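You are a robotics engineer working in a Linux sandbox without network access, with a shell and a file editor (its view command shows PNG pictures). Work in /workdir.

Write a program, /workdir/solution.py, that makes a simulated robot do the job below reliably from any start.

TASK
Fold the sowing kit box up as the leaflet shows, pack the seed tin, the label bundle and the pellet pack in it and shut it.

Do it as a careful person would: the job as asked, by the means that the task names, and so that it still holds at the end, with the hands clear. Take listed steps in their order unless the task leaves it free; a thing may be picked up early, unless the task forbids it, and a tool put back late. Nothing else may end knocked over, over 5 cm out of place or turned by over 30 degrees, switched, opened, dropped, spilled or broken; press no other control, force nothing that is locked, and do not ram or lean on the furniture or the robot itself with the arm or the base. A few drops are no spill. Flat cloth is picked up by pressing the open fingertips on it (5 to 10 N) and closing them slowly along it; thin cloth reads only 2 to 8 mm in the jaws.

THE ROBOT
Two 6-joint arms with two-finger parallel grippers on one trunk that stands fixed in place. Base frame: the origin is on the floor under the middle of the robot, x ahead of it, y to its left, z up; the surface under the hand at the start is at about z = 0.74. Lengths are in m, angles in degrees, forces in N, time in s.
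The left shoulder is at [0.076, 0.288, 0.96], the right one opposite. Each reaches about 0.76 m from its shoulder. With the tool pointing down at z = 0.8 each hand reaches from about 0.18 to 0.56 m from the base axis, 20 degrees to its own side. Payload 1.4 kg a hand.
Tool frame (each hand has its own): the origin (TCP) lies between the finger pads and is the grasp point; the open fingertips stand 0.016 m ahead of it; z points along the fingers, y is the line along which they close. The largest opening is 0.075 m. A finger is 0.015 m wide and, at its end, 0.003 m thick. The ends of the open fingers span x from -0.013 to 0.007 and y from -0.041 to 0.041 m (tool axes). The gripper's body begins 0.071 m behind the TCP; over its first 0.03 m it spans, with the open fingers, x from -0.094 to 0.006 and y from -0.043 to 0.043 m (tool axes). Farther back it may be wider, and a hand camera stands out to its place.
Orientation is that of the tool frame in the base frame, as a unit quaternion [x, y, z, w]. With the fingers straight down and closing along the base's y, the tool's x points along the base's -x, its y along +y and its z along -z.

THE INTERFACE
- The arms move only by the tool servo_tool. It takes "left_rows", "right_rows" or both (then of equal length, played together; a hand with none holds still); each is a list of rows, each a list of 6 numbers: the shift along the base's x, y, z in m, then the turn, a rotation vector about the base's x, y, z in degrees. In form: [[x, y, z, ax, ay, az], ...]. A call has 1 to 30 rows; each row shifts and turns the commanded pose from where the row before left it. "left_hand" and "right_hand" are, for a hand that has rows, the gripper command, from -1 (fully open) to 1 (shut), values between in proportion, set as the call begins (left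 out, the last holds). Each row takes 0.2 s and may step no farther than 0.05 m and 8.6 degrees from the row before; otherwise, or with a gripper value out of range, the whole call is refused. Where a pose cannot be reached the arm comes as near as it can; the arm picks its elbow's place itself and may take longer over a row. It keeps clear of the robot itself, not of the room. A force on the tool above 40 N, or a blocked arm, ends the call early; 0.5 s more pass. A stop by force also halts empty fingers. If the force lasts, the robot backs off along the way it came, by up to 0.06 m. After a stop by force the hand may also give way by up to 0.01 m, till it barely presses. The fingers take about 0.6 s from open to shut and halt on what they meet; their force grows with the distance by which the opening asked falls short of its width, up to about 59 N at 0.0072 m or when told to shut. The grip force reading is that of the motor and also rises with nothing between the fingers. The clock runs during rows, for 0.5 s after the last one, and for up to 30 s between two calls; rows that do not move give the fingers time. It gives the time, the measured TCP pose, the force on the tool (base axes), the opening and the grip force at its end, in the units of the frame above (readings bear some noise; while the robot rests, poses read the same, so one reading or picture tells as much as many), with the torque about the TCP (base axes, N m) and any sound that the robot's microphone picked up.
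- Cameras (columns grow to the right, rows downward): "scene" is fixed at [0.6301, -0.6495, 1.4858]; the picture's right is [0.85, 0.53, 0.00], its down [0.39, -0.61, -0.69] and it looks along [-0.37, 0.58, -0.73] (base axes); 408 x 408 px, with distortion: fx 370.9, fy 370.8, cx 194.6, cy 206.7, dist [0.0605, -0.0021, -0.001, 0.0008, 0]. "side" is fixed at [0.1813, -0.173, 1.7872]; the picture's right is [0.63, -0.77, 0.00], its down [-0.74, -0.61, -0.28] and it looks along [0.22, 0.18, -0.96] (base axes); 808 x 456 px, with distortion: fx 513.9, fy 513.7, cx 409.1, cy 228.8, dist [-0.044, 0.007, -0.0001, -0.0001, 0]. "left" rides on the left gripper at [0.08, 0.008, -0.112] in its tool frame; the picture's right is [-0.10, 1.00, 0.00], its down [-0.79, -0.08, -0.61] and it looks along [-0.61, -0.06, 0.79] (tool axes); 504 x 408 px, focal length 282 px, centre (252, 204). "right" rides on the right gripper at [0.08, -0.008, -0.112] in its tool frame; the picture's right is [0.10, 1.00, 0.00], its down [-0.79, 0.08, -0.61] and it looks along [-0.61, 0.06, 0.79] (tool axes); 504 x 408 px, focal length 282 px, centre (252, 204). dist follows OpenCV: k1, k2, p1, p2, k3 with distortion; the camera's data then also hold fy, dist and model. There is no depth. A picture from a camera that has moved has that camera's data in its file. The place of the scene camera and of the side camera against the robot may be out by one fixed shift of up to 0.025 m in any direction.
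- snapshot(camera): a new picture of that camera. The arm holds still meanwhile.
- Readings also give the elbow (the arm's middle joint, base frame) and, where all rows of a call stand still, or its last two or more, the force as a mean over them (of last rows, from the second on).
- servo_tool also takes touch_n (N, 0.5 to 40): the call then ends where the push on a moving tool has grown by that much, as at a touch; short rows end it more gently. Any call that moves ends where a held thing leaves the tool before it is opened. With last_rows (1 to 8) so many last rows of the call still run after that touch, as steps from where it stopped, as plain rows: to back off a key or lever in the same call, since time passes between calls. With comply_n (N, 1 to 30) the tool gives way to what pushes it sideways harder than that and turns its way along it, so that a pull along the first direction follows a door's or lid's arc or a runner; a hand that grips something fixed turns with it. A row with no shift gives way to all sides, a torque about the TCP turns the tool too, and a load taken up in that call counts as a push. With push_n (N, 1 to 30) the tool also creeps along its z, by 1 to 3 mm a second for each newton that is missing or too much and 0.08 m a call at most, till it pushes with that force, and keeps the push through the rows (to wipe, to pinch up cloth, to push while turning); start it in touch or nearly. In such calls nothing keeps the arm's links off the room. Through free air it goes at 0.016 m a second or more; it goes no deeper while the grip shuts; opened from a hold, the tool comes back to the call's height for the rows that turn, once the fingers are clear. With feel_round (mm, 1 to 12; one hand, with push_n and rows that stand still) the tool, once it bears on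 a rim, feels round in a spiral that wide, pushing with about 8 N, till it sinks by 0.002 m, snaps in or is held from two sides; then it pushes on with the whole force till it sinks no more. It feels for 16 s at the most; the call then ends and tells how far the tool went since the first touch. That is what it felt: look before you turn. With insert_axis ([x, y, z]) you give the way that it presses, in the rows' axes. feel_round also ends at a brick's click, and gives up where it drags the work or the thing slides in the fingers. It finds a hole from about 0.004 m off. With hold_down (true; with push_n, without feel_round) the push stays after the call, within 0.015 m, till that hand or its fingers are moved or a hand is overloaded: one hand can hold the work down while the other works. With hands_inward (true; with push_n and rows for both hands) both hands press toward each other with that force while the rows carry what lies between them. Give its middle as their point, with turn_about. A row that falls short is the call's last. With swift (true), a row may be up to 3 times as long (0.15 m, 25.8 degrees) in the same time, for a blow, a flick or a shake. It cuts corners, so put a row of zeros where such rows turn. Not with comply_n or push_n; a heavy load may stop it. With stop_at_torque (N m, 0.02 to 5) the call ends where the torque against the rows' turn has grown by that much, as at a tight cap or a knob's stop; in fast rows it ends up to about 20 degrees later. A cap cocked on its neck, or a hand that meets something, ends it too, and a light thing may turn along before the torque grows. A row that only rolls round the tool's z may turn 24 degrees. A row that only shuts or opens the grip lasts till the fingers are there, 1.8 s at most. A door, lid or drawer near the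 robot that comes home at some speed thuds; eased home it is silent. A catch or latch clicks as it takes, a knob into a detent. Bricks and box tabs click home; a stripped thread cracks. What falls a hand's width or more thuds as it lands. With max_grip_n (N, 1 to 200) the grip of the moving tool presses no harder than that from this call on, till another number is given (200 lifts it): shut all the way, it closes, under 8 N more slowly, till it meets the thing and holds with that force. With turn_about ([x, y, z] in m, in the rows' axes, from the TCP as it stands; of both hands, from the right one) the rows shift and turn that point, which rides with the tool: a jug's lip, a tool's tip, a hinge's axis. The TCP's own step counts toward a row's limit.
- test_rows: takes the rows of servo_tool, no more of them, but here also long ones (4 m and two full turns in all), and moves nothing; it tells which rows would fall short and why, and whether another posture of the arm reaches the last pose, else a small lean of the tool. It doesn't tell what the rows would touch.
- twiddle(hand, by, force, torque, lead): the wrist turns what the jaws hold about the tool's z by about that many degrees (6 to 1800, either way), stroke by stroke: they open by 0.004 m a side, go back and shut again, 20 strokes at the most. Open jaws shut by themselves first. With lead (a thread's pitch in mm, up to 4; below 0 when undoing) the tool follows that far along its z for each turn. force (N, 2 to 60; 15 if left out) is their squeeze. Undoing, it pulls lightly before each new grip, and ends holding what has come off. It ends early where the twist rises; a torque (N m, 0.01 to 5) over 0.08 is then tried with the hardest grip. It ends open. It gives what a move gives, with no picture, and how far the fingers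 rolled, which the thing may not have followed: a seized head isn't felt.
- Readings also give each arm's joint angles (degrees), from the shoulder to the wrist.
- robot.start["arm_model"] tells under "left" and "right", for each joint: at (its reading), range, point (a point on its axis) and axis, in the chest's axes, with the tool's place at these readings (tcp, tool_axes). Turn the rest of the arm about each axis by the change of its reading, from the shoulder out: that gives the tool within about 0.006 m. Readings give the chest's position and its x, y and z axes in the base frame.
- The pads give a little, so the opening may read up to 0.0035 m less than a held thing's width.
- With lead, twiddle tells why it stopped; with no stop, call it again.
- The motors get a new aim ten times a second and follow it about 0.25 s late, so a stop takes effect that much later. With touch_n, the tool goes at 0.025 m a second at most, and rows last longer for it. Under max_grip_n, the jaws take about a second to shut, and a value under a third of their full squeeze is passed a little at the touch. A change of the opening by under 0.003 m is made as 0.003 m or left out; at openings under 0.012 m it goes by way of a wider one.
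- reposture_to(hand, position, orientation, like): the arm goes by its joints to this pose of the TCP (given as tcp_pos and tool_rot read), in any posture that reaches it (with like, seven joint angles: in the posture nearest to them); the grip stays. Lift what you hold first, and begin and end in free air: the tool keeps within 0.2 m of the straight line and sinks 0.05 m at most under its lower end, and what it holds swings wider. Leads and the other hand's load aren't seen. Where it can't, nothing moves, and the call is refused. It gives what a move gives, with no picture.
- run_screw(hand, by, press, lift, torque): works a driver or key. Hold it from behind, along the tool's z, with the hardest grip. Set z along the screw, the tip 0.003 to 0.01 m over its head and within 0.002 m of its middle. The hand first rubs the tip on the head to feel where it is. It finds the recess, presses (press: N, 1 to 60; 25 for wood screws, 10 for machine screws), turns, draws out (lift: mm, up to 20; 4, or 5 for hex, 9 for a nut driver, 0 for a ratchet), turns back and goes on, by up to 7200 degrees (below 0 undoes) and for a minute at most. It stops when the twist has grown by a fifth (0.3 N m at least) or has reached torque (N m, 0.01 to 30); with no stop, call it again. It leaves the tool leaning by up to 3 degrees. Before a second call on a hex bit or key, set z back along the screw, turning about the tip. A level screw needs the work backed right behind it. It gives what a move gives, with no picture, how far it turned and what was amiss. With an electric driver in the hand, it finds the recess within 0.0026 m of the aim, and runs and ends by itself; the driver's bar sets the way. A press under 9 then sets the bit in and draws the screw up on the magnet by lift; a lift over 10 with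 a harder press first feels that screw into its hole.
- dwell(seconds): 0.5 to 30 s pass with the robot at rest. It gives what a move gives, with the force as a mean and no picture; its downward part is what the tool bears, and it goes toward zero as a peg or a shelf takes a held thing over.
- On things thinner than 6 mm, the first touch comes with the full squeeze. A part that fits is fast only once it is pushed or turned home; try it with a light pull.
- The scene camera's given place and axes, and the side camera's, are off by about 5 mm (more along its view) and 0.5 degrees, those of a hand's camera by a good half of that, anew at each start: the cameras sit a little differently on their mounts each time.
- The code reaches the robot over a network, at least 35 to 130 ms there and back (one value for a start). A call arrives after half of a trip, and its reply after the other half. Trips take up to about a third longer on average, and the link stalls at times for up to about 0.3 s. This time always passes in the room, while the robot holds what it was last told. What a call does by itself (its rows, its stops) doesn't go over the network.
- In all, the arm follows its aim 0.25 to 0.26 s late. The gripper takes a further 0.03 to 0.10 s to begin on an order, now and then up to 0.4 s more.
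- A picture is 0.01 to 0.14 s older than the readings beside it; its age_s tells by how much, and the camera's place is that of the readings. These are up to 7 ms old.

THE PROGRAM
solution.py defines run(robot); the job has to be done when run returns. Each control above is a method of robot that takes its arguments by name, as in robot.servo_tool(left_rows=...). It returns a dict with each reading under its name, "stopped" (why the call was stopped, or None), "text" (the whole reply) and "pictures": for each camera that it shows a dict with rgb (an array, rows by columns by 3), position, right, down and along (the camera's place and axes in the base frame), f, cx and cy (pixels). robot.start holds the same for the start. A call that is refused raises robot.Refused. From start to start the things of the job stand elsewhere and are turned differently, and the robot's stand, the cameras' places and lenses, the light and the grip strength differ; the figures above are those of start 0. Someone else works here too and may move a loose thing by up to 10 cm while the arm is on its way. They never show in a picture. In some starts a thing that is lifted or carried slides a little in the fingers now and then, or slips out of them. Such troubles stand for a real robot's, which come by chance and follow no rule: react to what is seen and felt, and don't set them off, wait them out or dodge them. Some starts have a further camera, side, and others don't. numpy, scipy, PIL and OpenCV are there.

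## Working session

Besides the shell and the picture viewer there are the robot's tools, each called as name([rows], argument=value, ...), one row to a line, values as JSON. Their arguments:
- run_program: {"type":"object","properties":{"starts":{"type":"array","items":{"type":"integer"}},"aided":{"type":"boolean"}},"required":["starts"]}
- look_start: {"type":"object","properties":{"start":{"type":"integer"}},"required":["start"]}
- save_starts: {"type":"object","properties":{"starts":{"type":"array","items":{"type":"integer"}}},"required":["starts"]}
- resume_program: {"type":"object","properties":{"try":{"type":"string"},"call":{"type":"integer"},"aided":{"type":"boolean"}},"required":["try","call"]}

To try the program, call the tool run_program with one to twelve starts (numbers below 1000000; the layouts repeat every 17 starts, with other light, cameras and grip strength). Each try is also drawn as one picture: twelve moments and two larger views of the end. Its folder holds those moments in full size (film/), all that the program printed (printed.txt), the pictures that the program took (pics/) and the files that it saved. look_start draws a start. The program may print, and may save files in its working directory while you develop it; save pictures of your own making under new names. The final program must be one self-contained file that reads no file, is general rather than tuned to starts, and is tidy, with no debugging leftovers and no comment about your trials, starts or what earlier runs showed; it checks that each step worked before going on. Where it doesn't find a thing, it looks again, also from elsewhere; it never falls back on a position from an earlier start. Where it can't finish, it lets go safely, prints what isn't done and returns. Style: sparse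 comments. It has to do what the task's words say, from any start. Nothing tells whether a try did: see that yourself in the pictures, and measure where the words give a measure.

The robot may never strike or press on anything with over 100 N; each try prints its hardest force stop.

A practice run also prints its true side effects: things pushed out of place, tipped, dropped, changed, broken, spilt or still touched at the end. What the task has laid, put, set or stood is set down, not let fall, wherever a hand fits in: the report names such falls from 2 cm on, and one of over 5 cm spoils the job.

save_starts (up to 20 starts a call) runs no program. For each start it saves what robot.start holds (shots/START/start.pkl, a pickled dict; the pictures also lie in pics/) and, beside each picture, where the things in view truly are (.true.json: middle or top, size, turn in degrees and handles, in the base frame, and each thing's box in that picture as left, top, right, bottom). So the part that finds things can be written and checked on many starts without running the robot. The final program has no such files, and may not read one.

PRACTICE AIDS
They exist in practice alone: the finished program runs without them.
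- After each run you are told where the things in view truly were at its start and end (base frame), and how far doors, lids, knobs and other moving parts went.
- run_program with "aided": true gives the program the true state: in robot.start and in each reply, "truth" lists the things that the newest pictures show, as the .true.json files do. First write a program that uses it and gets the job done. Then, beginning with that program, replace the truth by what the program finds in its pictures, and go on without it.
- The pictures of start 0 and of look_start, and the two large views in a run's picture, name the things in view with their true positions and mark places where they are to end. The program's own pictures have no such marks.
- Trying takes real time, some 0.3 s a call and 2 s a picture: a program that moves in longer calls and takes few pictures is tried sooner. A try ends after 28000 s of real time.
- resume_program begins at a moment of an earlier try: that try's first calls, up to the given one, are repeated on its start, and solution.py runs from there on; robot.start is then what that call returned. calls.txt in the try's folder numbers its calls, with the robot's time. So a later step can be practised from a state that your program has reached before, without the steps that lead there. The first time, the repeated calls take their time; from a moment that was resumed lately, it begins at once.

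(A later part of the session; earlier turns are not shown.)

```bash
cd /workdir && cat src/f_two.py
```

```text
    def stances(self, hand, spots, states, press):
        """Ways to press on the card with shut fingers: room, spheres, and what hold() needs."""
        R = leaning(*grid(range(0, 360, 45), (0, 15, 30, 42), range(0, 360, 30)))
        R = R[np.unique(np.round(R.reshape(-1, 9), 3) + 0.0, axis=0, return_index=True)[1]]
        corner = CORNERS[np.argmin(R[:, 2] @ CORNERS.T, axis=1)]
        found = []
        for rank, spot in enumerate(spots):
            place = self.box.world(vec(*spot, CARD))
            q, margin = ik(hand, place - apply(R, corner), R)
            keep = np.flatnonzero(margin > 7)
            room = np.minimum(margin[keep] - 4, 20)
            for box in states:
                room = np.minimum(room, self.rooms(hand, q[keep], 0, box, box.flat()))
            for i, r in zip(keep, room):
                if r > 3:
                    weak = max(press - most_press(hand, q[i], corner[i]), 0)
                    found.append((r - 0.3 * rank - 8 * (1 + R[i, 2, 2]) - weak, q[i], (hand, place, R[i], corner[i], press)))
        return sorted(found, key=lambda f: -f[0])[:400]

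    def pair(self, works, spots, states, press, push, what):
        """The best way for one hand to work while the other holds against its push.
        Works are (room, cost, hand, joints, aimed joints, width, result)."""
        best, result = -np.inf, None
        holds = {}
        for room, cost, hand, q, aims, width, value in sorted(works, key=lambda w: w[1] - worth(w[0]))[:120]:
            other = OTHER[hand]
            if other not in holds:
                found = self.stances(other, spots, states, press)
                postures = [[f[1], pressing(*f[2], -0.65 * push * (1, 1, 0))] for f in found]
                holds[other] = found, np.array(postures).reshape(-1, 2, 6)
            found, postures = holds[other]
            if not found or worth(room) - cost <= best:
                continue
            gaps = [sphere_gap(arm_spheres(hand, path, width)[:, None], arm_spheres(other, postures[:, k], 0)[None]).min(0)
                    for k, path in enumerate((q, aims))]
            twist = np.abs(np.cross(fk(hand, q)[0].mean(0) - [f[2][1] for f in found], push)[:, 2])
            quality = np.minimum([f[0] for f in found], joint_room(postures[:, 1]) + 4) - 25 * np.maximum(twist - 0.5, 0)
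            total = worth(np.minimum.reduce([(gaps[0] - 0.012) * 500, (gaps[1] + 0.002) * 500, 0 * quality + room])) + 0.4 * quality - 8 - cost
            i = np.argmax(total)
            if total[i] > best:
                best, result = total[i], (value, found[i][2], total[i])
        if result is None:
            raise Trouble(f'no way to reach {what} with both hands')
        return result

    def hold(self, hand, place, R, point, press):
        arms = self.arms
        self.travel(hand, solve(hand, place + 0.07 * EZ, R, point), 0)
        lead = arms.settle(hand, place + 0.008 * EZ, R, point, 0.003)
        arms.move(hand, solve(hand, place + lead, R, point, -3 * EZ), step=0.004)
        place = np.r_[arms.point(hand, point)[:2], place[2]]
        arms.move(hand, pressing(hand, place, R, point, press), step=0.012)
        self.holder = hand, place, R, point, press
        self.held_at = arms.point(hand, point)

    def let_go(self):
        if not self.holder:
            return
        hand, place, R, point, _ = self.holder
        self.holder = None
        place = np.r_[self.arms.point(hand, point)[:2], place[2]]
        self.arms.move(hand, [solve(hand, place + h * EZ, R, point) for h in (0, 0.02, 0.07)], step=0.02)

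    def slid(self):
        hand, _, _, point, _ = self.holder
        return (self.arms.point(hand, point) - self.held_at) * (1, 1, 0)

    def bear(self, hand, path, push, width=None, **options):
        """Moves the working hand while the holding one takes up its push."""
        other, place, R, corner, press = self.holder
        paths = {hand: path, other: [pressing(other, place, R, corner, press, -0.65 * push * (1, 1, 0))]}
        if not self.arms.run(paths, None if width is None else {hand: width}, **{'step': 0.012, **options}):
            raise Trouble('an arm was stopped')

    def follow(self, hand, places, R, point, forces, widths=None, limit=14, stride=0.008, **options):
        """Leads a point of the tool along places on the box, a stride ahead of where it has got to."""
        arms = self.arms
        way = np.r_[0, np.cumsum(np.linalg.norm(np.diff(places, axis=0), axis=1))]
        lead, felt, goal, stuck = np.zeros(6), forces[0], 0, 0
        for _ in range(int(2 * way[-1] / stride) + 6):
            aim = solve(hand, places[goal] + self.slid(), R[goal], point[goal], forces[goal]) + lead
            self.bear(hand, [aim], felt, None if widths is None else widths[goal], **options)
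            here, felt = arms.point(hand, point[goal]) - self.slid(), arms.force(hand, point[goal])
            at = np.argmin(np.linalg.norm(places - here, axis=1))
            say('      err', goal, at, fmt((places[goal] - here) @ self.box.axes * 1e3, 0), 'slid', fmt(self.slid() @ self.box.axes * 1e3, 0), 'ff', fmt(forces[goal] @ self.box.axes), 'felt', fmt(felt @ self.box.axes))
            stuck += np.linalg.norm(felt) > limit or -felt[2] > most_press(hand, arms.joints(hand), point[goal]) - 1
            if way[at] > way[-1] - 0.0015 or stuck > 1:
                break
            if not stuck:
                lead += 0.75 * (solve(hand, places[goal] + self.slid(), R[goal], point[goal]) - arms.joints(hand))
                goal = min(np.searchsorted(way, way[at] + stride), len(way) - 1)
        return at

    def touching(self, box, name, spot, R, shape):
        """Where the tool must be to touch the outer face of a panel with its nose over a spot; and the point that touches."""
        _, crease, out, outline = PANELS[name]
        axes, t = box.frames()[name]
        local = axes.T @ R
        p = np.r_[spot, 0] - local @ shape[0]
        points = p[:, None] + shape @ np.swapaxes(local, 1, 2)
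        over = ((points[..., :2] > outline.min(0) - 0.007) & (points[..., :2] < outline.max(0) + 0.007)).all(-1)
        depth = np.where(over, points[..., 2], -1)
        p[:, 2] -= depth.max(1)
        weight = np.exp((depth - depth.max(1, keepdims=True)) / 0.0005)
        return p @ axes.T + t, (weight @ shape) / weight.sum(1, keepdims=True)

    def pushing(self, box, creases, place):
        """The force at a place that holds these creases as the box has them."""
        levers = [np.cross(axis, place - point) for point, axis in map(box.hinge, creases)]
        moments = [self.box.spring(n, box.angles[n]) for n in creases]
        return np.linalg.lstsq(np.r_[levers, 0.006 * np.eye(3)], np.r_[moments, 0, 0, 0], rcond=None)[0]

    def take_hold(self, stance, hand, q, width):
        """Keeps the present hold where it leaves room for the other hand's path, else takes the new one."""
        if self.holder:
            here = self.box.local(self.holder[1])
            near = sphere_gap(arm_spheres(hand, q, width), self.arms.spheres(self.holder[0])).min() < 0.025
            if self.holder[0] == hand or near or np.linalg.norm(here - self.box.local(stance[1])) > 0.03:
                self.let_go()
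        if not self.holder:
            self.park(hand)
            self.hold(*stance)

    def push(self, name, states, spot, creases, spots, press=20):
        """Pushes a panel through these states with shut fingers."""
        box, arms = self.box, self.arms
        angles = vec(*[s.angles[name] for s in states])
        way = box.hinge(name)[1][2]
        turns = (0, 0.45, 0.8) if abs(way) > 0.5 else (0,)
        azimuth, tilt, spin, turn = grid(range(0, 360, 45), (0, 15, 30, 42), range(0, 360, 30), turns)
        shape, works = finger_points(0), []
        for hand in HANDS:
            keep = np.arange(len(spin))
            score = np.full(len(spin), 20.0)
            cost = 0.08 * tilt
            joints = np.zeros((len(spin), 6, 6))
            for k, n in enumerate(np.linspace(0, len(states) - 1, 6).round().astype(int)):
                R = leaning(azimuth[keep], tilt[keep], spin[keep] + way * turn[keep] * angles[n])
                p, point = self.touching(states[n], name, spot, R, shape)
                joints[keep, k], margin = ik(hand, p, R)
                ok = margin > 4
                keep, margin, point = keep[ok], margin[ok], point[ok]
                room = self.rooms(hand, joints[keep, k], 0, states[n], [name], tip=-1)
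                score[keep] = np.minimum(score[keep], np.minimum(margin, room))
                stand_off = apply(R[ok], point - NOSE) @ states[n].frames()[name][0][:, 2]
                cost[keep] += (140 if k < 4 else 50) * np.maximum(stand_off - 0.008, 0)
                keep = keep[score[keep] > 2]
            works += [(score[i], cost[i], hand, joints[i], joints[i], 0, (hand, i)) for i in keep]
        middle = states[len(states) // 2]
        place = middle.frames()[name][0] @ np.r_[spot, 0] + middle.frames()[name][1]
        (hand, i), stance, _ = self.pair(works, spots, states[::len(states) // 4], press, self.pushing(middle, creases, place), 'the ' + name)
        say(name, hand, azimuth[i], tilt[i], spin[i], turn[i], 'hold', stance[0], fmt(box.local(stance[1]) * 1e3), fmt(-stance[2][:, 2], 2))
        R = leaning(azimuth[i], tilt[i], spin[i] + way * turn[i] * angles)
        p, point = map(np.concatenate, zip(*[self.touching(s, name, spot, r[None], shape) for s, r in zip(states, R)]))
        places = p + apply(R, point)
        say('   contact', fmt(np.linalg.norm(point - NOSE, axis=1)[::6] * 1e3, 0), fmt([1e3 * (r @ (c - NOSE)) @ s.frames()[name][0][:, 2] for r, c, s in zip(R, point, states)][::6], 0))
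        forces = [0.8 * self.pushing(s, creases, c) for s, c in zip(states, places)]
        self.take_hold(stance, hand, ik(hand, p, R)[0], 0)
        start = places[0] - 0.016 * states[0].frames()[name][0][:, 2]
        self.travel(hand, solve(hand, start + 0.05 * EZ, R[0], point[0]), 0)
        arms.move(hand, solve(hand, start, R[0], point[0]), step=0.015)
        self.follow(hand, places, R, point, forces)
        back = np.flatnonzero(angles > rest_after(angles[-1]) - 35)[::-4]
        path = [solve(hand, places[k], R[k], point[k]) for k in back]
        last = back[-1]
        arms.move(hand, path + [solve(hand, places[last] + 0.05 * EZ, R[last], point[last])], step=0.02)

    def fold_ear(self, name, bend, spots):
        box = self.box
        side, crease, out, _ = PANELS[name]
        spot = vec(np.sign(crease[0]) * 0.099, crease[1] + 0.044 * out[1])
        states = [box.bent({name: a, side: np.interp(a, (0, 40, 150), (box.angles[side], min(box.angles[side], 81), min(box.angles[side], 81) - 4))}) for a in np.linspace(box.angles[name], bend, 49)]
        self.push(name, states, spot, [name], spots)
        box.angles[name] = rest_after(bend)

    def right_side(self, name, spots):
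        box = self.box
        states = [box.bent({name: a}) for a in np.linspace(box.angles[name], 92, 13)]
        self.push(name, states, vec(np.sign(PANELS[name][1][0]) * 0.118, 0), [name], spots)

    def astride_works(self, out, states, places, rolls, points, widths, forces, skip, cost=0.0):
        """The ways to lead a finger along places with the jaws across a crease."""
        works = []
        for hand, flip, lean in itertools.product(HANDS, (1, -1), range(-40, 41, 10)):
            R, point = self.astride_tool(out, rolls, points, flip, lean)
            q, margin = ik(hand, places - apply(R, point), R)
            if margin.min() > 3:
                aims = vec(*[solve(hand, *pose) for pose in zip(places, R, point, forces)])
                room = min(self.rooms(hand, a, w, s, skip) for a, w, s in zip(q, widths, states))
                room = min(room, margin.min(), joint_room(aims).min() + 4, 500 * trunk_gap(arm_spheres(hand, aims, WIDE)).min() + 4, 20)
                works.append((room, 0.15 * abs(lean) + cost, hand, q, aims, np.mean(widths), (hand, flip, lean, q)))
        return works

    def astride_tool(self, out, rolls, points, flip, lean):
        corner = low_corner(self.box.axes @ astride(out, 0, lean, flip))
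        return self.box.axes @ astride(out, rolls, lean, flip), points * (1, flip, 1) + corner * EX

    def edge_path(self, name, states, spot, rolls, widths, bites):
        """How the outer finger carries a flap by its edge through these states, its tip so far below that edge."""
        _, crease, out, _ = PANELS[name]
        frames = [s.frames()[name] for s in states]
        edge = crease + spot * np.cross(out, EZ) + reach_of(name) * out - CARD / 2 * EZ
        edges, radial = vec(*[t + R @ edge for R, t in frames]), vec(*[R @ out for R, _ in frames])
        slope = wrap(np.degrees(np.arctan2(radial[:, 2], radial @ self.box.axes @ out)) - 90) + 90
        bites = np.minimum(bites, np.where(slope < 90, (edges[:, 2] - TABLE - 0.004) / cosd(rolls), 1))
        down = np.where((slope > 90 + rolls)[:, None], radial, rot(self.box.hinge(name)[1], rolls) @ EZ)
        return edges - bites[:, None] * down, np.c_[0 * widths, widths / 2, 0 * widths + TIP], edges, radial

    def wall_path(self, name, angles, spot, last_roll):
        states = [self.box.bent({name: a}) for a in angles]
        rolls, widths = np.interp(angles, (50, 130), (-10, last_roll)), np.interp(angles, (45, 90), (0.05, 0.02))
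        places, points, edges, radial = self.edge_path(name, states, spot, rolls, widths, np.interp(angles, (80, 130), (0.015, 0.008)))
        forces = vec(*[0.8 * self.pushing(s, [name], p) for s, p in zip(states, edges)])
        return states, places, rolls, points, widths, forces - np.interp(angles, (20, 55), (4.5, 0))[:, None] * radial

    def fold_over(self, name, bend, spots, holds):
        """Bends a flap whose edge is off the table right over, so that it springs back to upright."""
        arms, out = self.arms, PANELS[name][2]
        works = []
        for spot, last_roll in itertools.product(spots, (-25, -10, 10)):
            path = self.wall_path(name, np.linspace(self.box.angles[name], bend, 7), spot, last_roll)
            found = self.astride_works(out, *path, self.box.flat() + [name], 0.05 * abs(last_roll + 10) + 40 * abs(spot - spots[0]))
            works += [(*w[:6], (*w[6], spot, last_roll)) for w in found]
        (hand, flip, lean, q, spot, last_roll), stance, _ = self.pair(works, holds, path[0], 16, path[5][1], 'the ' + name)
        say(name, hand, flip, lean, spot, last_roll, 'hold', stance[0], fmt(self.box.local(stance[1]) * 1e3), fmt(-stance[2][:, 2] @ self.box.axes, 2))
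        self.take_hold(stance, hand, q, 0.04)
        angles = np.linspace(self.box.angles[name], bend, 61)
        states, places, rolls, points, widths, forces = self.wall_path(name, angles, spot, last_roll)
        R, point = self.astride_tool(out, rolls, points, flip, lean)
        self.come_to(hand, places[0] + 0.01 * self.box.axes @ out, R[0], point[0], widths[0])
        at = self.follow(hand, places, R, point, forces, widths, limit=27)
        back = np.flatnonzero((angles > 62) & (angles <= max(angles[at], 70)))[::-4]
        self.leave(hand, places[back], R[back], point[back], 0.03)
        self.box.angles[name] = max(rest_after(angles[at]), self.box.angles[name])

    def come_to(self, hand, place, R, point, width):
        self.travel(hand, solve(hand, place + self.slid() + 0.06 * EZ, R, point), width)
        self.arms.settle(hand, place + self.slid(), R, point, 0.003)

    def leave(self, hand, places, R, point, width=None):
        path = [solve(hand, p + self.slid(), r, c) for p, r, c in zip(places, R, point)]
        self.bear(hand, path + [solve(hand, places[-1] + self.slid() + 0.055 * EZ, R[-1], point[-1])], np.zeros(3), width, step=0.02)

    def front(self, wall, over):
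        top = np.interp(over, (0, 120, 180), (0, 25, 65))
        return self.box.but(front_wall=wall, wall_top=top, inner_wall=over - top)

    def raise_front(self, holds):
        arms, angles = self.arms, self.box.angles
        first, begun = angles['front wall'], angles['wall top'] + angles['inner wall']
        wall = np.linspace(first, 92, 61)
        states = [self.front(a, np.interp(a, (first, first + 12, 92), (begun, max(begun, 42), max(begun, 58)))) for a in wall]
        rolls, widths = 0 * wall - 25, 0 * wall + 0.04
        places, points, edges, _ = self.edge_path('inner wall', states, 0, rolls, widths, np.interp(wall, (40, 70), (0.026, 0.018)))
        forces = vec(*[0.8 * self.pushing(s, FRONT, p) for s, p in zip(states, edges)])
        path = [a[::10] for a in (states, places, rolls, points, widths, forces)]
        (hand, flip, lean, q), stance, _ = self.pair(self.astride_works(-EY, *path, FRONT), holds, path[0], 14, forces[30], 'the front wall')
        say('front', hand, flip, lean, 'hold', stance[0], fmt(self.box.local(stance[1]) * 1e3), fmt(-stance[2][:, 2] @ self.box.axes, 2))
        self.take_hold(stance, hand, q, 0.04)
        R, point = self.astride_tool(-EY, rolls, points, flip, lean)
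        self.come_to(hand, places[0] - 0.012 * self.box.axes[:, 1], R[0], point[0], 0.04)
        at = self.follow(hand, places, R, point, forces, widths, limit=9, stride=0.012)
        back = np.arange(at, min(at - 1, 14), -4)
        self.leave(hand, places[back], R[back], point[back])
        self.box = self.front(rest_after(wall[at]), 25)

    def roll_path(self, spot):
        """The inner fingertip bears on the inner wall while the outer finger comes to back the front wall."""
        angles = self.box.angles
        first, begun = angles['front wall'], angles['wall top'] + angles['inner wall']
        hooked = begun > 70
        wall = np.r_[np.linspace(first, 91, 30), np.full(41, 91)]
        over = np.r_[np.interp(range(30), (18, 29), (begun, max(begun, 50))), np.linspace(max(begun, 50), 180, 42)[1:]]
        rolls = np.interp(over, (100, 150), (-25, 0))
        states = [self.front(a, b) for a, b in zip(wall, over)]
        frames = [s.frames() for s in states]
        hover = np.interp(wall, (80, 91), (0.006 * hooked, 0))
        places = vec(*[f['inner wall'][0] @ (spot, -0.1625, -h) + f['inner wall'][1] for f, h in zip(frames, hover)])
        outside = vec(*[np.linspace((0, -0.08, 0), (0, -0.1255, 0), 46) @ f['front wall'][0].T + f['front wall'][1] for f in frames])
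        spans = (outside - places[:, None]) @ self.box.axes @ astride(-EY, rolls, 0, 1)
        widths = np.where(spans[..., 2] < 0.003, spans[..., 1], 0).max(1)
        widths = widths if hooked else np.maximum(widths, np.interp(over, (90, 135), (0.056, 0.025), right=0))
        forces = vec(*[0.8 * self.pushing(s, FRONT[int(a > 85):], p) for s, a, p in zip(states, wall, places)])
        if hooked:
            forces[:30] = np.linspace(1, 4, 30)[:, None] * self.box.axes[:, 1]
        backed = np.clip((over - 110) / 25, 0, 1)[:, None]
        points = np.c_[0 * widths, -widths / 2 - np.interp(over, (60, 120), (0.003, 0)), 0 * widths + TIP]
        return states, places, rolls, points, widths, forces * (1 - backed) - 7 * backed * EZ

    def ridge_stance(self, hand, x, box, beside):
        """A way to lay the sloping back of the shut fingers across the wall top."""
        R = self.box.axes @ leaning(*grid((60, 75, 90, 105, 120, 240, 255, 270, 285, 300), (25, 33, 41), (0,)))
        R = R @ rot(EZ, np.degrees(np.arctan2(R[:, 2, 1], R[:, 2, 0])))
        place, point = self.box.world(vec(x, -0.072, 0.054)), vec(-0.012, 0, TIP - 0.009)
        q, margin = ik(hand, place - R @ point, R)
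        room = np.minimum.reduce([margin - 3, self.rooms(hand, q, 0, box, FRONT + ['left front ear', 'right front ear']),
                                  500 * sphere_gap(arm_spheres(hand, q, 0), beside) - 8])
        weak = vec(*[max(22 - most_press(hand, a, point), 0) for a in q])
        score = worth(room) - weak - 0.15 * np.abs(np.degrees(np.arccos(-R[:, 2, 2])) - 41)
        return score.max(), (hand, place, R[np.argmax(score)], point)

    def roll_front(self, holds):
        """Rolls the wall over the ears, holds it together and presses its tabs home with the other hand."""
        arms, works = self.arms, []
        for spot in (0.035, -0.035):
            path = [a[::10] for a in self.roll_path(spot)]
            for room, cost, hand, q, aims, width, value in self.astride_works(-EY, *path, FRONT + ['left front ear', 'right front ear', 'base']):
                beside = arm_spheres(hand, q[-1], 0.01)
                score, ridge = max((self.ridge_stance(OTHER[hand], x * spot, path[0][-1], beside) for x in (-0.7, -1.3)), key=lambda r: r[0])
                works.append((room, cost + 0.7 * (20 - score), hand, q, aims, width, (*value, spot, ridge)))
        (hand, flip, lean, q, spot, ridge), stance, total = self.pair(works, holds, path[0], 14, path[5][3], 'the front wall')
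        states, places, rolls, points, widths, forces = self.roll_path(spot)
        say('roll', round(total, 1), hand, flip, lean, spot, 'hold', stance[0], fmt(self.box.local(stance[1]) * 1e3), fmt(-stance[2][:, 2] @ self.box.axes, 2),
            'top', fmt(self.box.local(ridge[1]) * 1e3), fmt(-ridge[2][:, 2] @ self.box.axes, 2), fmt(ridge[2][:, 0] @ self.box.axes, 2), fmt(widths[::5] * 1e3, 0))
        self.take_hold(stance, hand, q, 0.04)
        R, point = self.astride_tool(-EY, rolls, points, flip, lean)
        self.come_to(hand, places[0] - 0.014 * self.box.axes[:, 1] + 0.004 * EZ, R[0], point[0], widths[0])
        at = self.follow(hand, places, R, point, forces, widths, limit=20, max_grip_n=22)
        say('jaws', arms.jaws(hand, 0, 22), arms.reading[hand + '_grip_force'])
        here = arms.point(hand, point[-1])
        self.bear(hand, [solve(hand, here, R[-1], point[-1], -8 * EZ)], np.zeros(3))
        self.let_go()
        other, place, axes, corner = ridge
        place = place + (arms.point(hand, NOSE) - place) @ self.box.axes[:, 1] * self.box.axes[:, 1]
        self.hold(other, place, axes, corner, 6)
        for f in (10, 14, 18, 22, 26):
            arms.move(other, pressing(other, self.holder[1], axes, corner, f), step=0.012)
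        arms.move(hand, solve(hand, here, R[-1], point[-1]))
        arms.jaws(hand, 0.014)
        self.leave(hand, here[None], R[-1:], point[-1:], 0.04)
        self.let_go()

    def lift_edge(self, name, spots):
        """One fingertip pins the card beside a crease while the other catches the flap's edge and rolls it up."""
        arms, box = self.arms, self.box
        _, crease, out, _ = PANELS[name]
        inset = 0.0035 if name == 'inner wall' else 0.009
        width, span = reach_of(name) + inset + 0.011, reach_of(name) * cosd(box.angles[name]) + inset
        parked = {h: arm_spheres(OTHER[h], PARK[OTHER[h]], WIDE) for h in HANDS}

        def pad(R, flip, opening, share=1.0):
            return vec(low_corner(R), -flip * (opening / 2 + 0.001) * (2 * share - 1), TIP)

        options = []
        for hand, flip, lean, spot, top in itertools.product(HANDS, (1, -1), range(-30, 31, 10), spots, (55, 48, 42)):
            place = box.world(crease + spot * np.cross(out, EZ) - inset * out + CARD / 2 * EZ)
            R = box.axes @ astride(out, np.linspace(-3, top, 4), lean, flip)
            point = pad(R[0], flip, width)
            q, margin = ik(hand, place - R @ point, R)
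            if margin.min() > 2:
                aims = vec(*[pressing(hand, place, r, point, 20) for r in R])
                margin = min(margin.min(), joint_room(aims).min() + 3, 500 * trunk_gap(arm_spheres(hand, aims, WIDE)).min())
                weak = max(19 - most_press(hand, q[0], point), 0)
                cost = 0.25 * abs(lean) + 30 * abs(spot - spots[0]) + 1.5 * weak + (55 - top) ** 2 / 30
                keywords = dict(width=width, box=box, skip=box.flat() + [name], other=parked[hand])
                options.append((cost, hand, q, margin, keywords, (hand, flip, lean, top, place)))
        hand, flip, lean, top, place = self.choose(options, 'the ' + name)
        say('lift', name, hand, flip, lean, top, fmt(box.local(place) * 1e3))
        axis, flat = box.hinge(name)[1], box.angles[name] < 5
        R = box.axes @ astride(out, -2.6 if flat else 2, lean, flip)

        def at(place, roll, opening, press, share=1.0):
            axes, point = rot(axis, roll) @ R, pad(R, flip, opening, share)
            return pressing(hand, place + axes @ (point - pad(R, flip, opening)), axes, point, press)

        def anchor():
            return arms.point(hand, pad(R, flip, arms.width(hand)))

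        self.let_go()
        self.park(OTHER[hand])
        self.travel(hand, at(place + 0.06 * EZ, 0, width, 0), width)
        lead = arms.settle(hand, place + 0.008 * EZ, R, pad(R, flip, width))
        arms.move(hand, at(place + lead, 0, width, 2), step=0.004)
        arms.move(hand, at(np.r_[anchor()[:2], place[2]], 0, width, 21, 0.6 if flat else 1), step=0.012)
        arms.move(hand, at(anchor(), 0, span, 21, 0.75 if flat else 1), 0, step=0.002, max_grip_n=16)
        held = arms.jaws(hand, 0, 16, wait=2)
        say('  shut', round(held * 1e3, 1), 'expected', round(span * 1e3, 1))
        place, rolls = anchor(), np.linspace(0, top + 3, 20)
        if held > 0.02:
            arms.move(hand, [at(place, a, held - 0.007 * a / top, 19) for a in rolls[1:]])
        roll = rolls[-1] * (held > 0.02)
        arms.move(hand, at(anchor(), roll, width, 5), width, step=0.003, max_grip_n=200)
        place = anchor() - 0.004 * box.axes @ out
        arms.move(hand, [at(place + h * EZ, roll * share, width, 0) for h, share in ((0.006, 1), (0.012, 0.6), (0.03, 0.2), (0.07, 0))])
```

resume_program(try="runs/037_start0", call=267, aided=true)

```text
start 0: the program ran to its end; ended at 632 s after 101 calls; force stops 0; side effects: none; picture: runs/041_start0/film.png
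truly, at the start (base frame, m): sowing kit box middle [0.406, 0.093, 0.741], turned 16.0 degrees; seed tin middle [0.613, -0.158, 0.75], turned 118.0 degrees; sowing kit box inside top [0.406, 0.094, 0.743], turned 16.0 degrees; label bundle middle [0.431, -0.2, 0.749], turned -17.0 degrees; pellet pack middle [0.342, -0.332, 0.75], turned -178.0 degrees; sowing kit box left side middle [0.305, 0.063, 0.741], turned to -0.0 degrees (shut 90.0, open 0.0); sowing kit box left back ear middle [0.277, 0.159, 0.741], turned to 0.0 degrees (shut 90.0, open 0.0); sowing kit box left front ear middle [0.334, -0.036, 0.741], turned to -0.0 degrees (shut 90.0, open 0.0); sowing kit box back wall middle [0.378, 0.189, 0.741], turned to -0.0 degrees (shut 90.0, open 0.0); sowing kit box front wall middle [0.435, -0.004, 0.741], turned to -0.0 degrees (shut 90.0, open 0.0); sowing kit box wall top middle [0.442, -0.03, 0.741], turned to -0.0 degrees (shut 90.0, open 0.0); sowing kit box inner wall middle [0.45, -0.056, 0.741], turned to 0.0 degrees (shut 90.0, open 0.0); sowing kit box right side middle [0.508, 0.122, 0.741], turned to -0.0 degrees (shut 90.0, open 0.0); sowing kit box left lid wing middle [0.258, 0.257, 0.741], turned to 0.0 degrees (shut 90.0, open 0.0); sowing kit box lid middle [0.351, 0.281, 0.741], turned to 0.0 degrees (shut 90.0, open 0.0); sowing kit box right back ear middle [0.479, 0.218, 0.741], turned to 0.0 degrees (shut 90.0, open 0.0)
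truly, at the end (base frame, m): sowing kit box middle [0.405, 0.103, 0.741], turned 7.0 degrees; seed tin middle [0.613, -0.158, 0.75], turned 118.0 degrees; sowing kit box inside top [0.404, 0.104, 0.743], turned 7.0 degrees; label bundle middle [0.431, -0.2, 0.749], turned -17.0 degrees; pellet pack middle [0.342, -0.332, 0.75], turned -178.0 degrees; sowing kit box lid flap middle [0.37, 0.388, 0.742], turned to 0.1 degrees (shut 90.0, open 0.0); sowing kit box lid middle [0.381, 0.297, 0.741], turned to -0.0 degrees (shut 90.0, open 0.0); sowing kit box left lid wing middle [0.286, 0.289, 0.742], turned to 0.1 degrees (shut 90.0, open 0.0); sowing kit box right lid wing middle [0.475, 0.312, 0.742], turned to 0.1 degrees (shut 90.0, open 0.0); sowing kit box left back ear middle [0.338, 0.172, 0.768], turned to 82.3 degrees (shut 90.0, open 0.0); sowing kit box right back ear middle [0.452, 0.186, 0.768], turned to 80.6 degrees (shut 90.0, open 0.0); sowing kit box back wall middle [0.392, 0.203, 0.741], turned to 0.0 degrees (shut 90.0, open 0.0); sowing kit box left side middle [0.321, 0.092, 0.765], turned to 83.1 degrees (shut 90.0, open 0.0); sowing kit box right side middle [0.488, 0.113, 0.766], turned to 84.6 degrees (shut 90.0, open 0.0); leaflet middle [0.672, 0.172, 0.873], turned -79.0 degrees; sowing kit box inner wall middle [0.417, 0.004, 0.805], turned to 52.8 degrees (shut 90.0, open 0.0)
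truly, parts that move: sowing kit box left side turns from 90 (shut) to 0 (open) degrees: -0 at the start, -0 to 92 on the way, 83.1 at the end; sowing kit box left back ear turns from 90 (shut) to 0 (open) degrees: 0 at the start, -28.5 to 158.3 on the way, 82.3 at the end; sowing kit box left front ear turns from 90 (shut) to 0 (open) degrees: -0 at the start, -28.5 to 144.8 on the way, 81.4 at the end; sowing kit box back wall turns from 90 (shut) to 0 (open) degrees: -0 at the start, -1.3 to 10.5 on the way, 0 at the end; sowing kit box front wall turns from 90 (shut) to 0 (open) degrees: -0 at the start, -0.2 to 94.6 on the way, 49.4 at the end; sowing kit box wall top turns from 90 (shut) to 0 (open) degrees: -0 at the start, -0.4 to 34.7 on the way, 17.3 at the end; sowing kit box inner wall turns from 90 (shut) to 0 (open) degrees: 0 at the start, 0 to 91.1 on the way, 52.8 at the end; sowing kit box right side turns from 90 (shut) to 0 (open) degrees: -0 at the start, -0 to 91.9 on the way, 84.6 at the end
```

```bash
cd /workdir && cat o oe; ./oe | cut -c1-260 | tail -90
```

```text
#!/bin/bash
cat $(ls -d /workdir/runs/* | tail -1)/out.txt
#!/bin/bash
# latest log with the err lines joined to their calls
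/workdir/o | python3 -c "
import sys,re
out=[]
for l in sys.stdin:
    l=l.rstrip()
    if l.startswith('      err') and out: out[-1]+=' |'+re.sub(r'slid \[-?0 -?0 0\] ','',l[5:]).replace('-0.0','0').replace('.0 ',' ')
    else: out.append(l)
print('\n'.join(re.sub(r'-0\b(?!\.)','0',l)[:230] for l in out))"
#286 L[-8 97 2] w0 f[-1 -2 -7] R[1 -107 73] w40 f[-1 5 -1] FW=15 BW=10 box 398 88 15.9 tilt11 | err 30 28 [0 9 -1] slid [1 -1 0] ff [0 1.6 0.2] felt [-0.1 5.8 -1.8]
#287 L[-7 98 2] w0 f[-1 -2 -8] R[0 -78 78] w40 f[-1 3 -1] FW=61 WT=6 IW=29 BW=2 LS=79 LFE=82 RFE=84 box 398 87 16.1 tilt2 | err 34 39 [-1 -12 -1] slid [0 -1 0] ff [0 1.7 0.1] felt [-0.7 3.8 -0.6]
#288 L[-7 99 2] w0 f[-1 -1 -9] R[0 -56 91] w40 f[2 3 0] FW=78 WT=5 IW=27 BW=6 LS=78 LFE=87 RS=83 RFE=88 box 398 87 15.9 tilt6 | err 45 49 [0 -9 -4] slid [1 0 0] ff [0 1.9 -0.3] felt [-1 2.9 -1.5]
#289 L[-7 100 2] w0 f[1 0 -10] R[1 -42 87] w40 f[-3 3 -1] FW=91 WT=8 IW=28 BW=4 LFE=92 RFE=94 box 398 87 15.9 tilt4 | err 55 55 [0 -1 -3] slid [1 0 0] ff [0 2 -0.8] felt [-1.1 2.9 -2.6]
#290 L[-7 99 2] w0 f[0 -1 -9] R[1 -40 79] w40 f[1 4 -1] FW=92 WT=9 IW=31 BW=2 LFE=100 RFE=107 box 398 87 16.0 tilt2 | err 60 57 [0 8 0] slid [1 -1 0] ff [0 2 -1.1] felt [-0.9 4.7 -3.5]
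#291 L[-8 99 2] w0 f[0 -2 -8] R[1 -40 76] w40 f[1 5 -2] FW=93 WT=11 IW=33 BW=1 LFE=104 RS=82 RFE=115 box 398 87 15.9 tilt1 | err 60 58 [0 7 3] slid [0 -1 0] ff [0 2 -1.1] felt [-0.7 5.5 -3.1]
#292 L[-8 99 2] w0 f[0 -2 -9] R[1 -38 77] w40 f[-1 6 -3] WT=12 IW=34 LFE=106 RFE=122 | err 60 58 [-1 5 3] slid [0 -1 0] ff [0 2 -1.1] felt [-0.4 6.2 -2.8]
#293 L[-8 98 2] w0 f[-1 -1 -8] R[1 -36 78] w40 f[2 5 -2] FW=94 BW=2 LFE=109 RFE=127 box 398 87 15.9 tilt2 | err 60 59 [-1 3 1] slid [0 -1 0] ff [0 2 -1.1] felt [-0.5 6.3 -2.7]
#294 L[-8 98 2] w0 f[-1 -2 -9] R[1 -36 79] w40 f[0 6 -1] IW=35 LFE=110 RFE=128 | err 60 59 [-1 2 1] slid [0 -2 0] ff [0 2 -1.1] felt [-0.5 6.6 -2.6]
#295 L[-8 98 2] w0 f[0 -2 -10] R[1 -34 81] w40 f[-5 5 -2] FW=95 BW=3 LFE=113 RS=81 RFE=130 box 398 87 15.9 tilt3 | err 60 60 [-1 0 -1] slid [0 -2 0] ff [0 2 -1.1] felt [-0.9 6.3 -2.6]
#296 L[-8 100 2] w0 f[-2 1 -12] R[0 -120 107] w40 f[3 0 0] FW=52 WT=1 IW=21 BW=0 LFE=78 RFE=81 box 398 87 15.9
== box 398 87 15.9 FW=52 WT=1 IW=21 LS=78 LFE=78 LBE=82 RS=81 RFE=81 RBE=81
left side right 180.0 15.0 120.0 0.0 hold left [30.0 40.0 3.0] [0.00 0.26 0.97]
   contact [21 16 11] [9 6 4]
#298 L[-8 100 77] w0 f[0 1 0]
#299 R[-157 -443 246] w40 f[0 0 0]
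#300 L[31 33 80] w0 f[0 -1 1]
#301 L[31 33 19] w0 f[1 0 0]
#302 L[30 34 15] w0 f[-1 1 1]
#303 L[28 36 5] w0 f[0 0 -3]
#304 L[27 37 2] w0 f[-1 1 -18]
#305 R[-114 0 85] w0 f[0 1 0]
#306 R[-114 0 36] w0 f[0 0 -1]
#307 L[28 38 2] w0 f[0 0 -16] R[-96 0 40] w0 f[-1 -2 1] | err 0 1 [-3 1 -5] ff [0.4 0 0.1] felt [0.7 -0.4 -0.7]
#308 L[27 37 2] w0 f[-2 2 -16] R[-90 0 40] w0 f[3 3 0] FW=50 LS=82 LFE=81 RFE=80 | err 7 8 [-2 0 -3] slid [-1 0 0] ff [1 0 0.1] felt [1.1 -0.5 -0.9]
#309 L[27 37 2] w0 f[-2 1 -17] R[-86 0 40] w0 f[2 2 0] LS=88 LFE=85 | err 12 12 [-1 0 -1] ff [1.5 0 0] felt [1.6 -0.5 -1.3]
#310 R[-98 -3 84] w0 f[-1 -1 2] LS=86 LFE=84
== box 398 87 15.9 FW=50 WT=1 IW=21 LS=86 LFE=84 LBE=82 RS=81 RFE=80 RBE=81
right side left 0.0 0.0 60.0 0.0 hold right [-30.0 40.0 3.0] [-0.35 -0.35 0.87]
   contact [21 21 20] [13 11 9]
#312 L[27 37 77] w0 f[-2 1 0]
#313 L[51 291 248] w0 f[-1 0 0]
#314 R[-24 42 80] w0 f[-1 0 0]
#315 R[-24 42 20] w0 f[2 0 -1]
#316 R[-25 43 17] w0 f[0 -1 -1]
#317 R[-29 40 7] w0 f[1 0 -6]
#318 R[-31 39 5] w0 f[-1 0 -13]
#319 L[119 1 87] w0 f[-1 1 0]
#320 L[119 -1 40] w0 f[0 -2 0]
#321 L[99 2 37] w0 f[3 -2 -1] R[-31 39 5] w0 f[1 0 -11] | err 0 3 [2 -2 -2] ff [-0.4 0 0.1] felt [0.2 -0.9 -1.0]
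#322 L[90 0 38] w0 f[-2 0 0] R[-32 40 5] w0 f[0 1 -10] RS=88 RFE=86 | err 12 12 [0 1 0] slid [-1 1 0] ff [-1.1 0 0] felt [-0.2 -1 -1.1]
#323 L[100 -1 87] w0 f[2 0 1]
== box 398 87 15.9 FW=50 WT=1 IW=21 LS=86 LFE=84 LBE=82 RS=88 RFE=86 RBE=81
STAGE roll
roll 6.0 right -1 -40 -0.035 hold left [0.0 100.0 3.0] [-0.13 0.23 0.97] top [45.5 -72.0 54.0] [0.33 0.57 0.75] [-0.38 -0.65 0.66] [56 56 56 56 56 56 56 56 56 49 38 30 24 17 9]
#325 R[-31 38 75] w0 f[2 1 0]
#326 R[-158 -445 246] w0 f[0 -1 -1]
#327 L[-1 94 77] w0 f[-1 0 0]
#328 L[0 93 18] w0 f[0 0 -1]
#329 L[-7 99 4] w0 f[-1 0 0]
#330 L[-8 102 1] w0 f[0 3 -8]  box 397 87 15.9
#331 R[-28 -169 132] w56 f[0 0 0]
#332 R[-27 -168 72] w56 f[-2 0 0]
#333 R[-28 -168 69] w56 f[0 0 -1]
#334 L[-7 102 2] w0 f[0 1 -7] R[-33 -152 63] w56 f[0 1 1]  box 397 87 15.8 | err 0 0 [5 0 0] slid [1 0 0] ff [0 1 -0.9] felt [2.4 2.5 -3.6]
#335 L[-9 101 2] w0 f[-2 3 -7] R[-27 -145 68] w56 f[1 0 0] FW=54 LS=85 | err 4 4 [-3 0 -1] slid [-1 -1 0] ff [0 0.7 -0.1] felt [2.1 1.9 -2.9]
#336 L[-9 101 2] w0 f[-4 2 -7] R[-27 -138 75] w56 f[-1 1 0] FW=58 BW=1 LFE=85 box 397 87 15.8 tilt1 | err 8 9 [-4 0 -4] slid [-1 -1 0] ff [0 0.6 0.8] felt [1.2 1.2 -1.7]
#337 L[-8 101 1] w0 f[-1 2 -8] R[-26 -126 80] w56 f[-1 1 1] FW=66 BW=2 LS=84 LFE=86 RFE=87 box 397 87 15.8 tilt2 | err 13 14 [-4 -1 -7] ff [0 0.7 1.8] felt [1.4 1.8 -1.7]
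#338 L[-8 102 1] w0 f[-2 1 -9] R[-22 -112 87] w56 f[1 2 1] FW=73 WT=2 BW=3 LFE=87 RFE=88 box 397 87 15.8 tilt3 | err 18 19 [-7 -5 -12] ff [0 1.1 2.9] felt [2.3 2.7 -2.9]
#339 L[-9 101 2] w0 f[-2 1 -7] R[-27 -102 79] w56 f[0 1 -1] FW=80 WT=4 IW=25 BW=0 LFE=88 RFE=89 box 397 87 15.9 | err 22 22 [-4 -2 -4] slid [-1 -1 0] ff [0 1.8 1.2] felt [2.1 3.4 -4.6]
#340 L[-9 101 2] w0 f[-2 1 -8] R[-39 -104 61] w56 f[0 0 -2] FW=85 WT=3 LFE=89 | err 25 23 [8 9 13] slid [-1 -1 0] ff [0 1 -1.6] felt [2.3 3.5 -6.0]
#341 L[-9 101 2] w0 f[-1 0 -9] R[-39 -100 60] w56 f[0 2 -2] FW=87 | err 26 25 [7 9 12] slid [-1 -1 0] ff [0 0.8 -1.9] felt [2.2 4 -5.3]
#342 L[-9 101 2] w0 f[0 -2 -8] R[-39 -94 59] w56 f[0 3 -1] FW=91 WT=7 IW=29 LFE=90 RFE=90 | err 28 27 [8 9 10] slid [-1 -1 0] ff [0 0.4 -2.7] felt [3 5 -6.0]
#343 L[-9 100 2] w0 f[-3 -2 -7] R[-39 -91 57] w56 f[4 5 -4] WT=11 IW=36 LFE=91 | err 30 31 [7 9 10] slid [-1 -2 0] ff [0 -0.3 -3.5] felt [4.9 6.7 -8.3]
#344 L[-10 100 2] w0 f[-4 -2 -8] R[-39 -86 50] w56 f[6 5 -8] WT=31 IW=45 LFE=92 RFE=91 | err 36 40 [7 10 8] slid [-2 -2 0] ff [0 -3.2 -5.2] felt [7.1 6.6 -12.3]
#345 L[-11 100 2] w0 f[-6 -1 -7] R[-39 -86 50] w56 f[4 4 -8] | err 36 39 [6 10 8] slid [-3 -2 0] ff [0 -3.2 -5.2] felt [7 6.4 -12.0]
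#346 R[-34 -73 60] w0 f[4 1 -9] FW=90 WT=28 IW=30 RFE=90 box 398 88 16.1
#347 R[-34 -73 60] w0 f[4 1 -9]
jaws 0.0 10.9
#348 L[-9 102 2] w0 f[-1 0 -8] R[-38 -89 57] w0 f[-1 3 -7] FW=74 WT=18 IW=24 LFE=87 RFE=88
#349 L[-10 100 77] w0 f[0 1 1] FW=73 RS=87 box 397 88 16.2
#350 L[39 -104 133] w0 f[0 0 -1] FW=72 box 397 88 16.1
#351 L[45 -114 89] w0 f[1 0 -4] FW=50 WT=30 IW=42 LFE=82 RFE=85 box 402 99 9.1
#352 L[45 -116 81] w0 f[1 0 -4] FW=40 WT=34 IW=53 LFE=79 RFE=83 box 404 101 7.8
#353 L[46 -110 68] w0 f[0 0 -4] FW=35 WT=35 IW=74 LFE=77 RFE=82 box 405 102 6.9
#354 L[45 -110 63] w0 f[0 0 -10] FW=33 IW=78 LFE=76 RFE=81
#355 L[45 -107 57] w0 f[1 0 -5] IW=85 LFE=77
#356 L[46 -105 54] w0 f[2 0 -10] WT=34 IW=87 LS=86 LFE=79
#357 L[45 -106 53] w0 f[-1 1 -12] WT=33 IW=88
#358 L[45 -105 52] w0 f[2 1 -14]
#359 L[45 -105 52] w0 f[0 1 -15] IW=89
#360 L[45 -105 52] w0 f[1 1 -15] LFE=80
#361 R[-29 -94 61] w0 f[0 0 1] WT=32 IW=90 RFE=80
#362 R[-27 -93 62] w14 f[-2 1 0] IW=91
#363 R[-27 -93 62] w14 f[0 0 0]
#364 L[46 -106 54] w0 f[0 0 -6] R[-28 -91 117] w40 f[-1 0 1] WT=31 RS=86
#365 L[45 -108 129] w0 f[1 0 1] FW=49 WT=17 IW=53 LS=83 LFE=81 RS=85 RFE=83 box 405 103 6.9
#366 L[-3 281 249] w0 f[0 0 0]
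#367 R[-96 -478 247] w40 f[1 -2 1]  box 405 103 7.0
== box 405 103 7.0 FW=49 WT=17 IW=53 LS=83 LFE=81 LBE=82 RS=85 RFE=83 RBE=81
```

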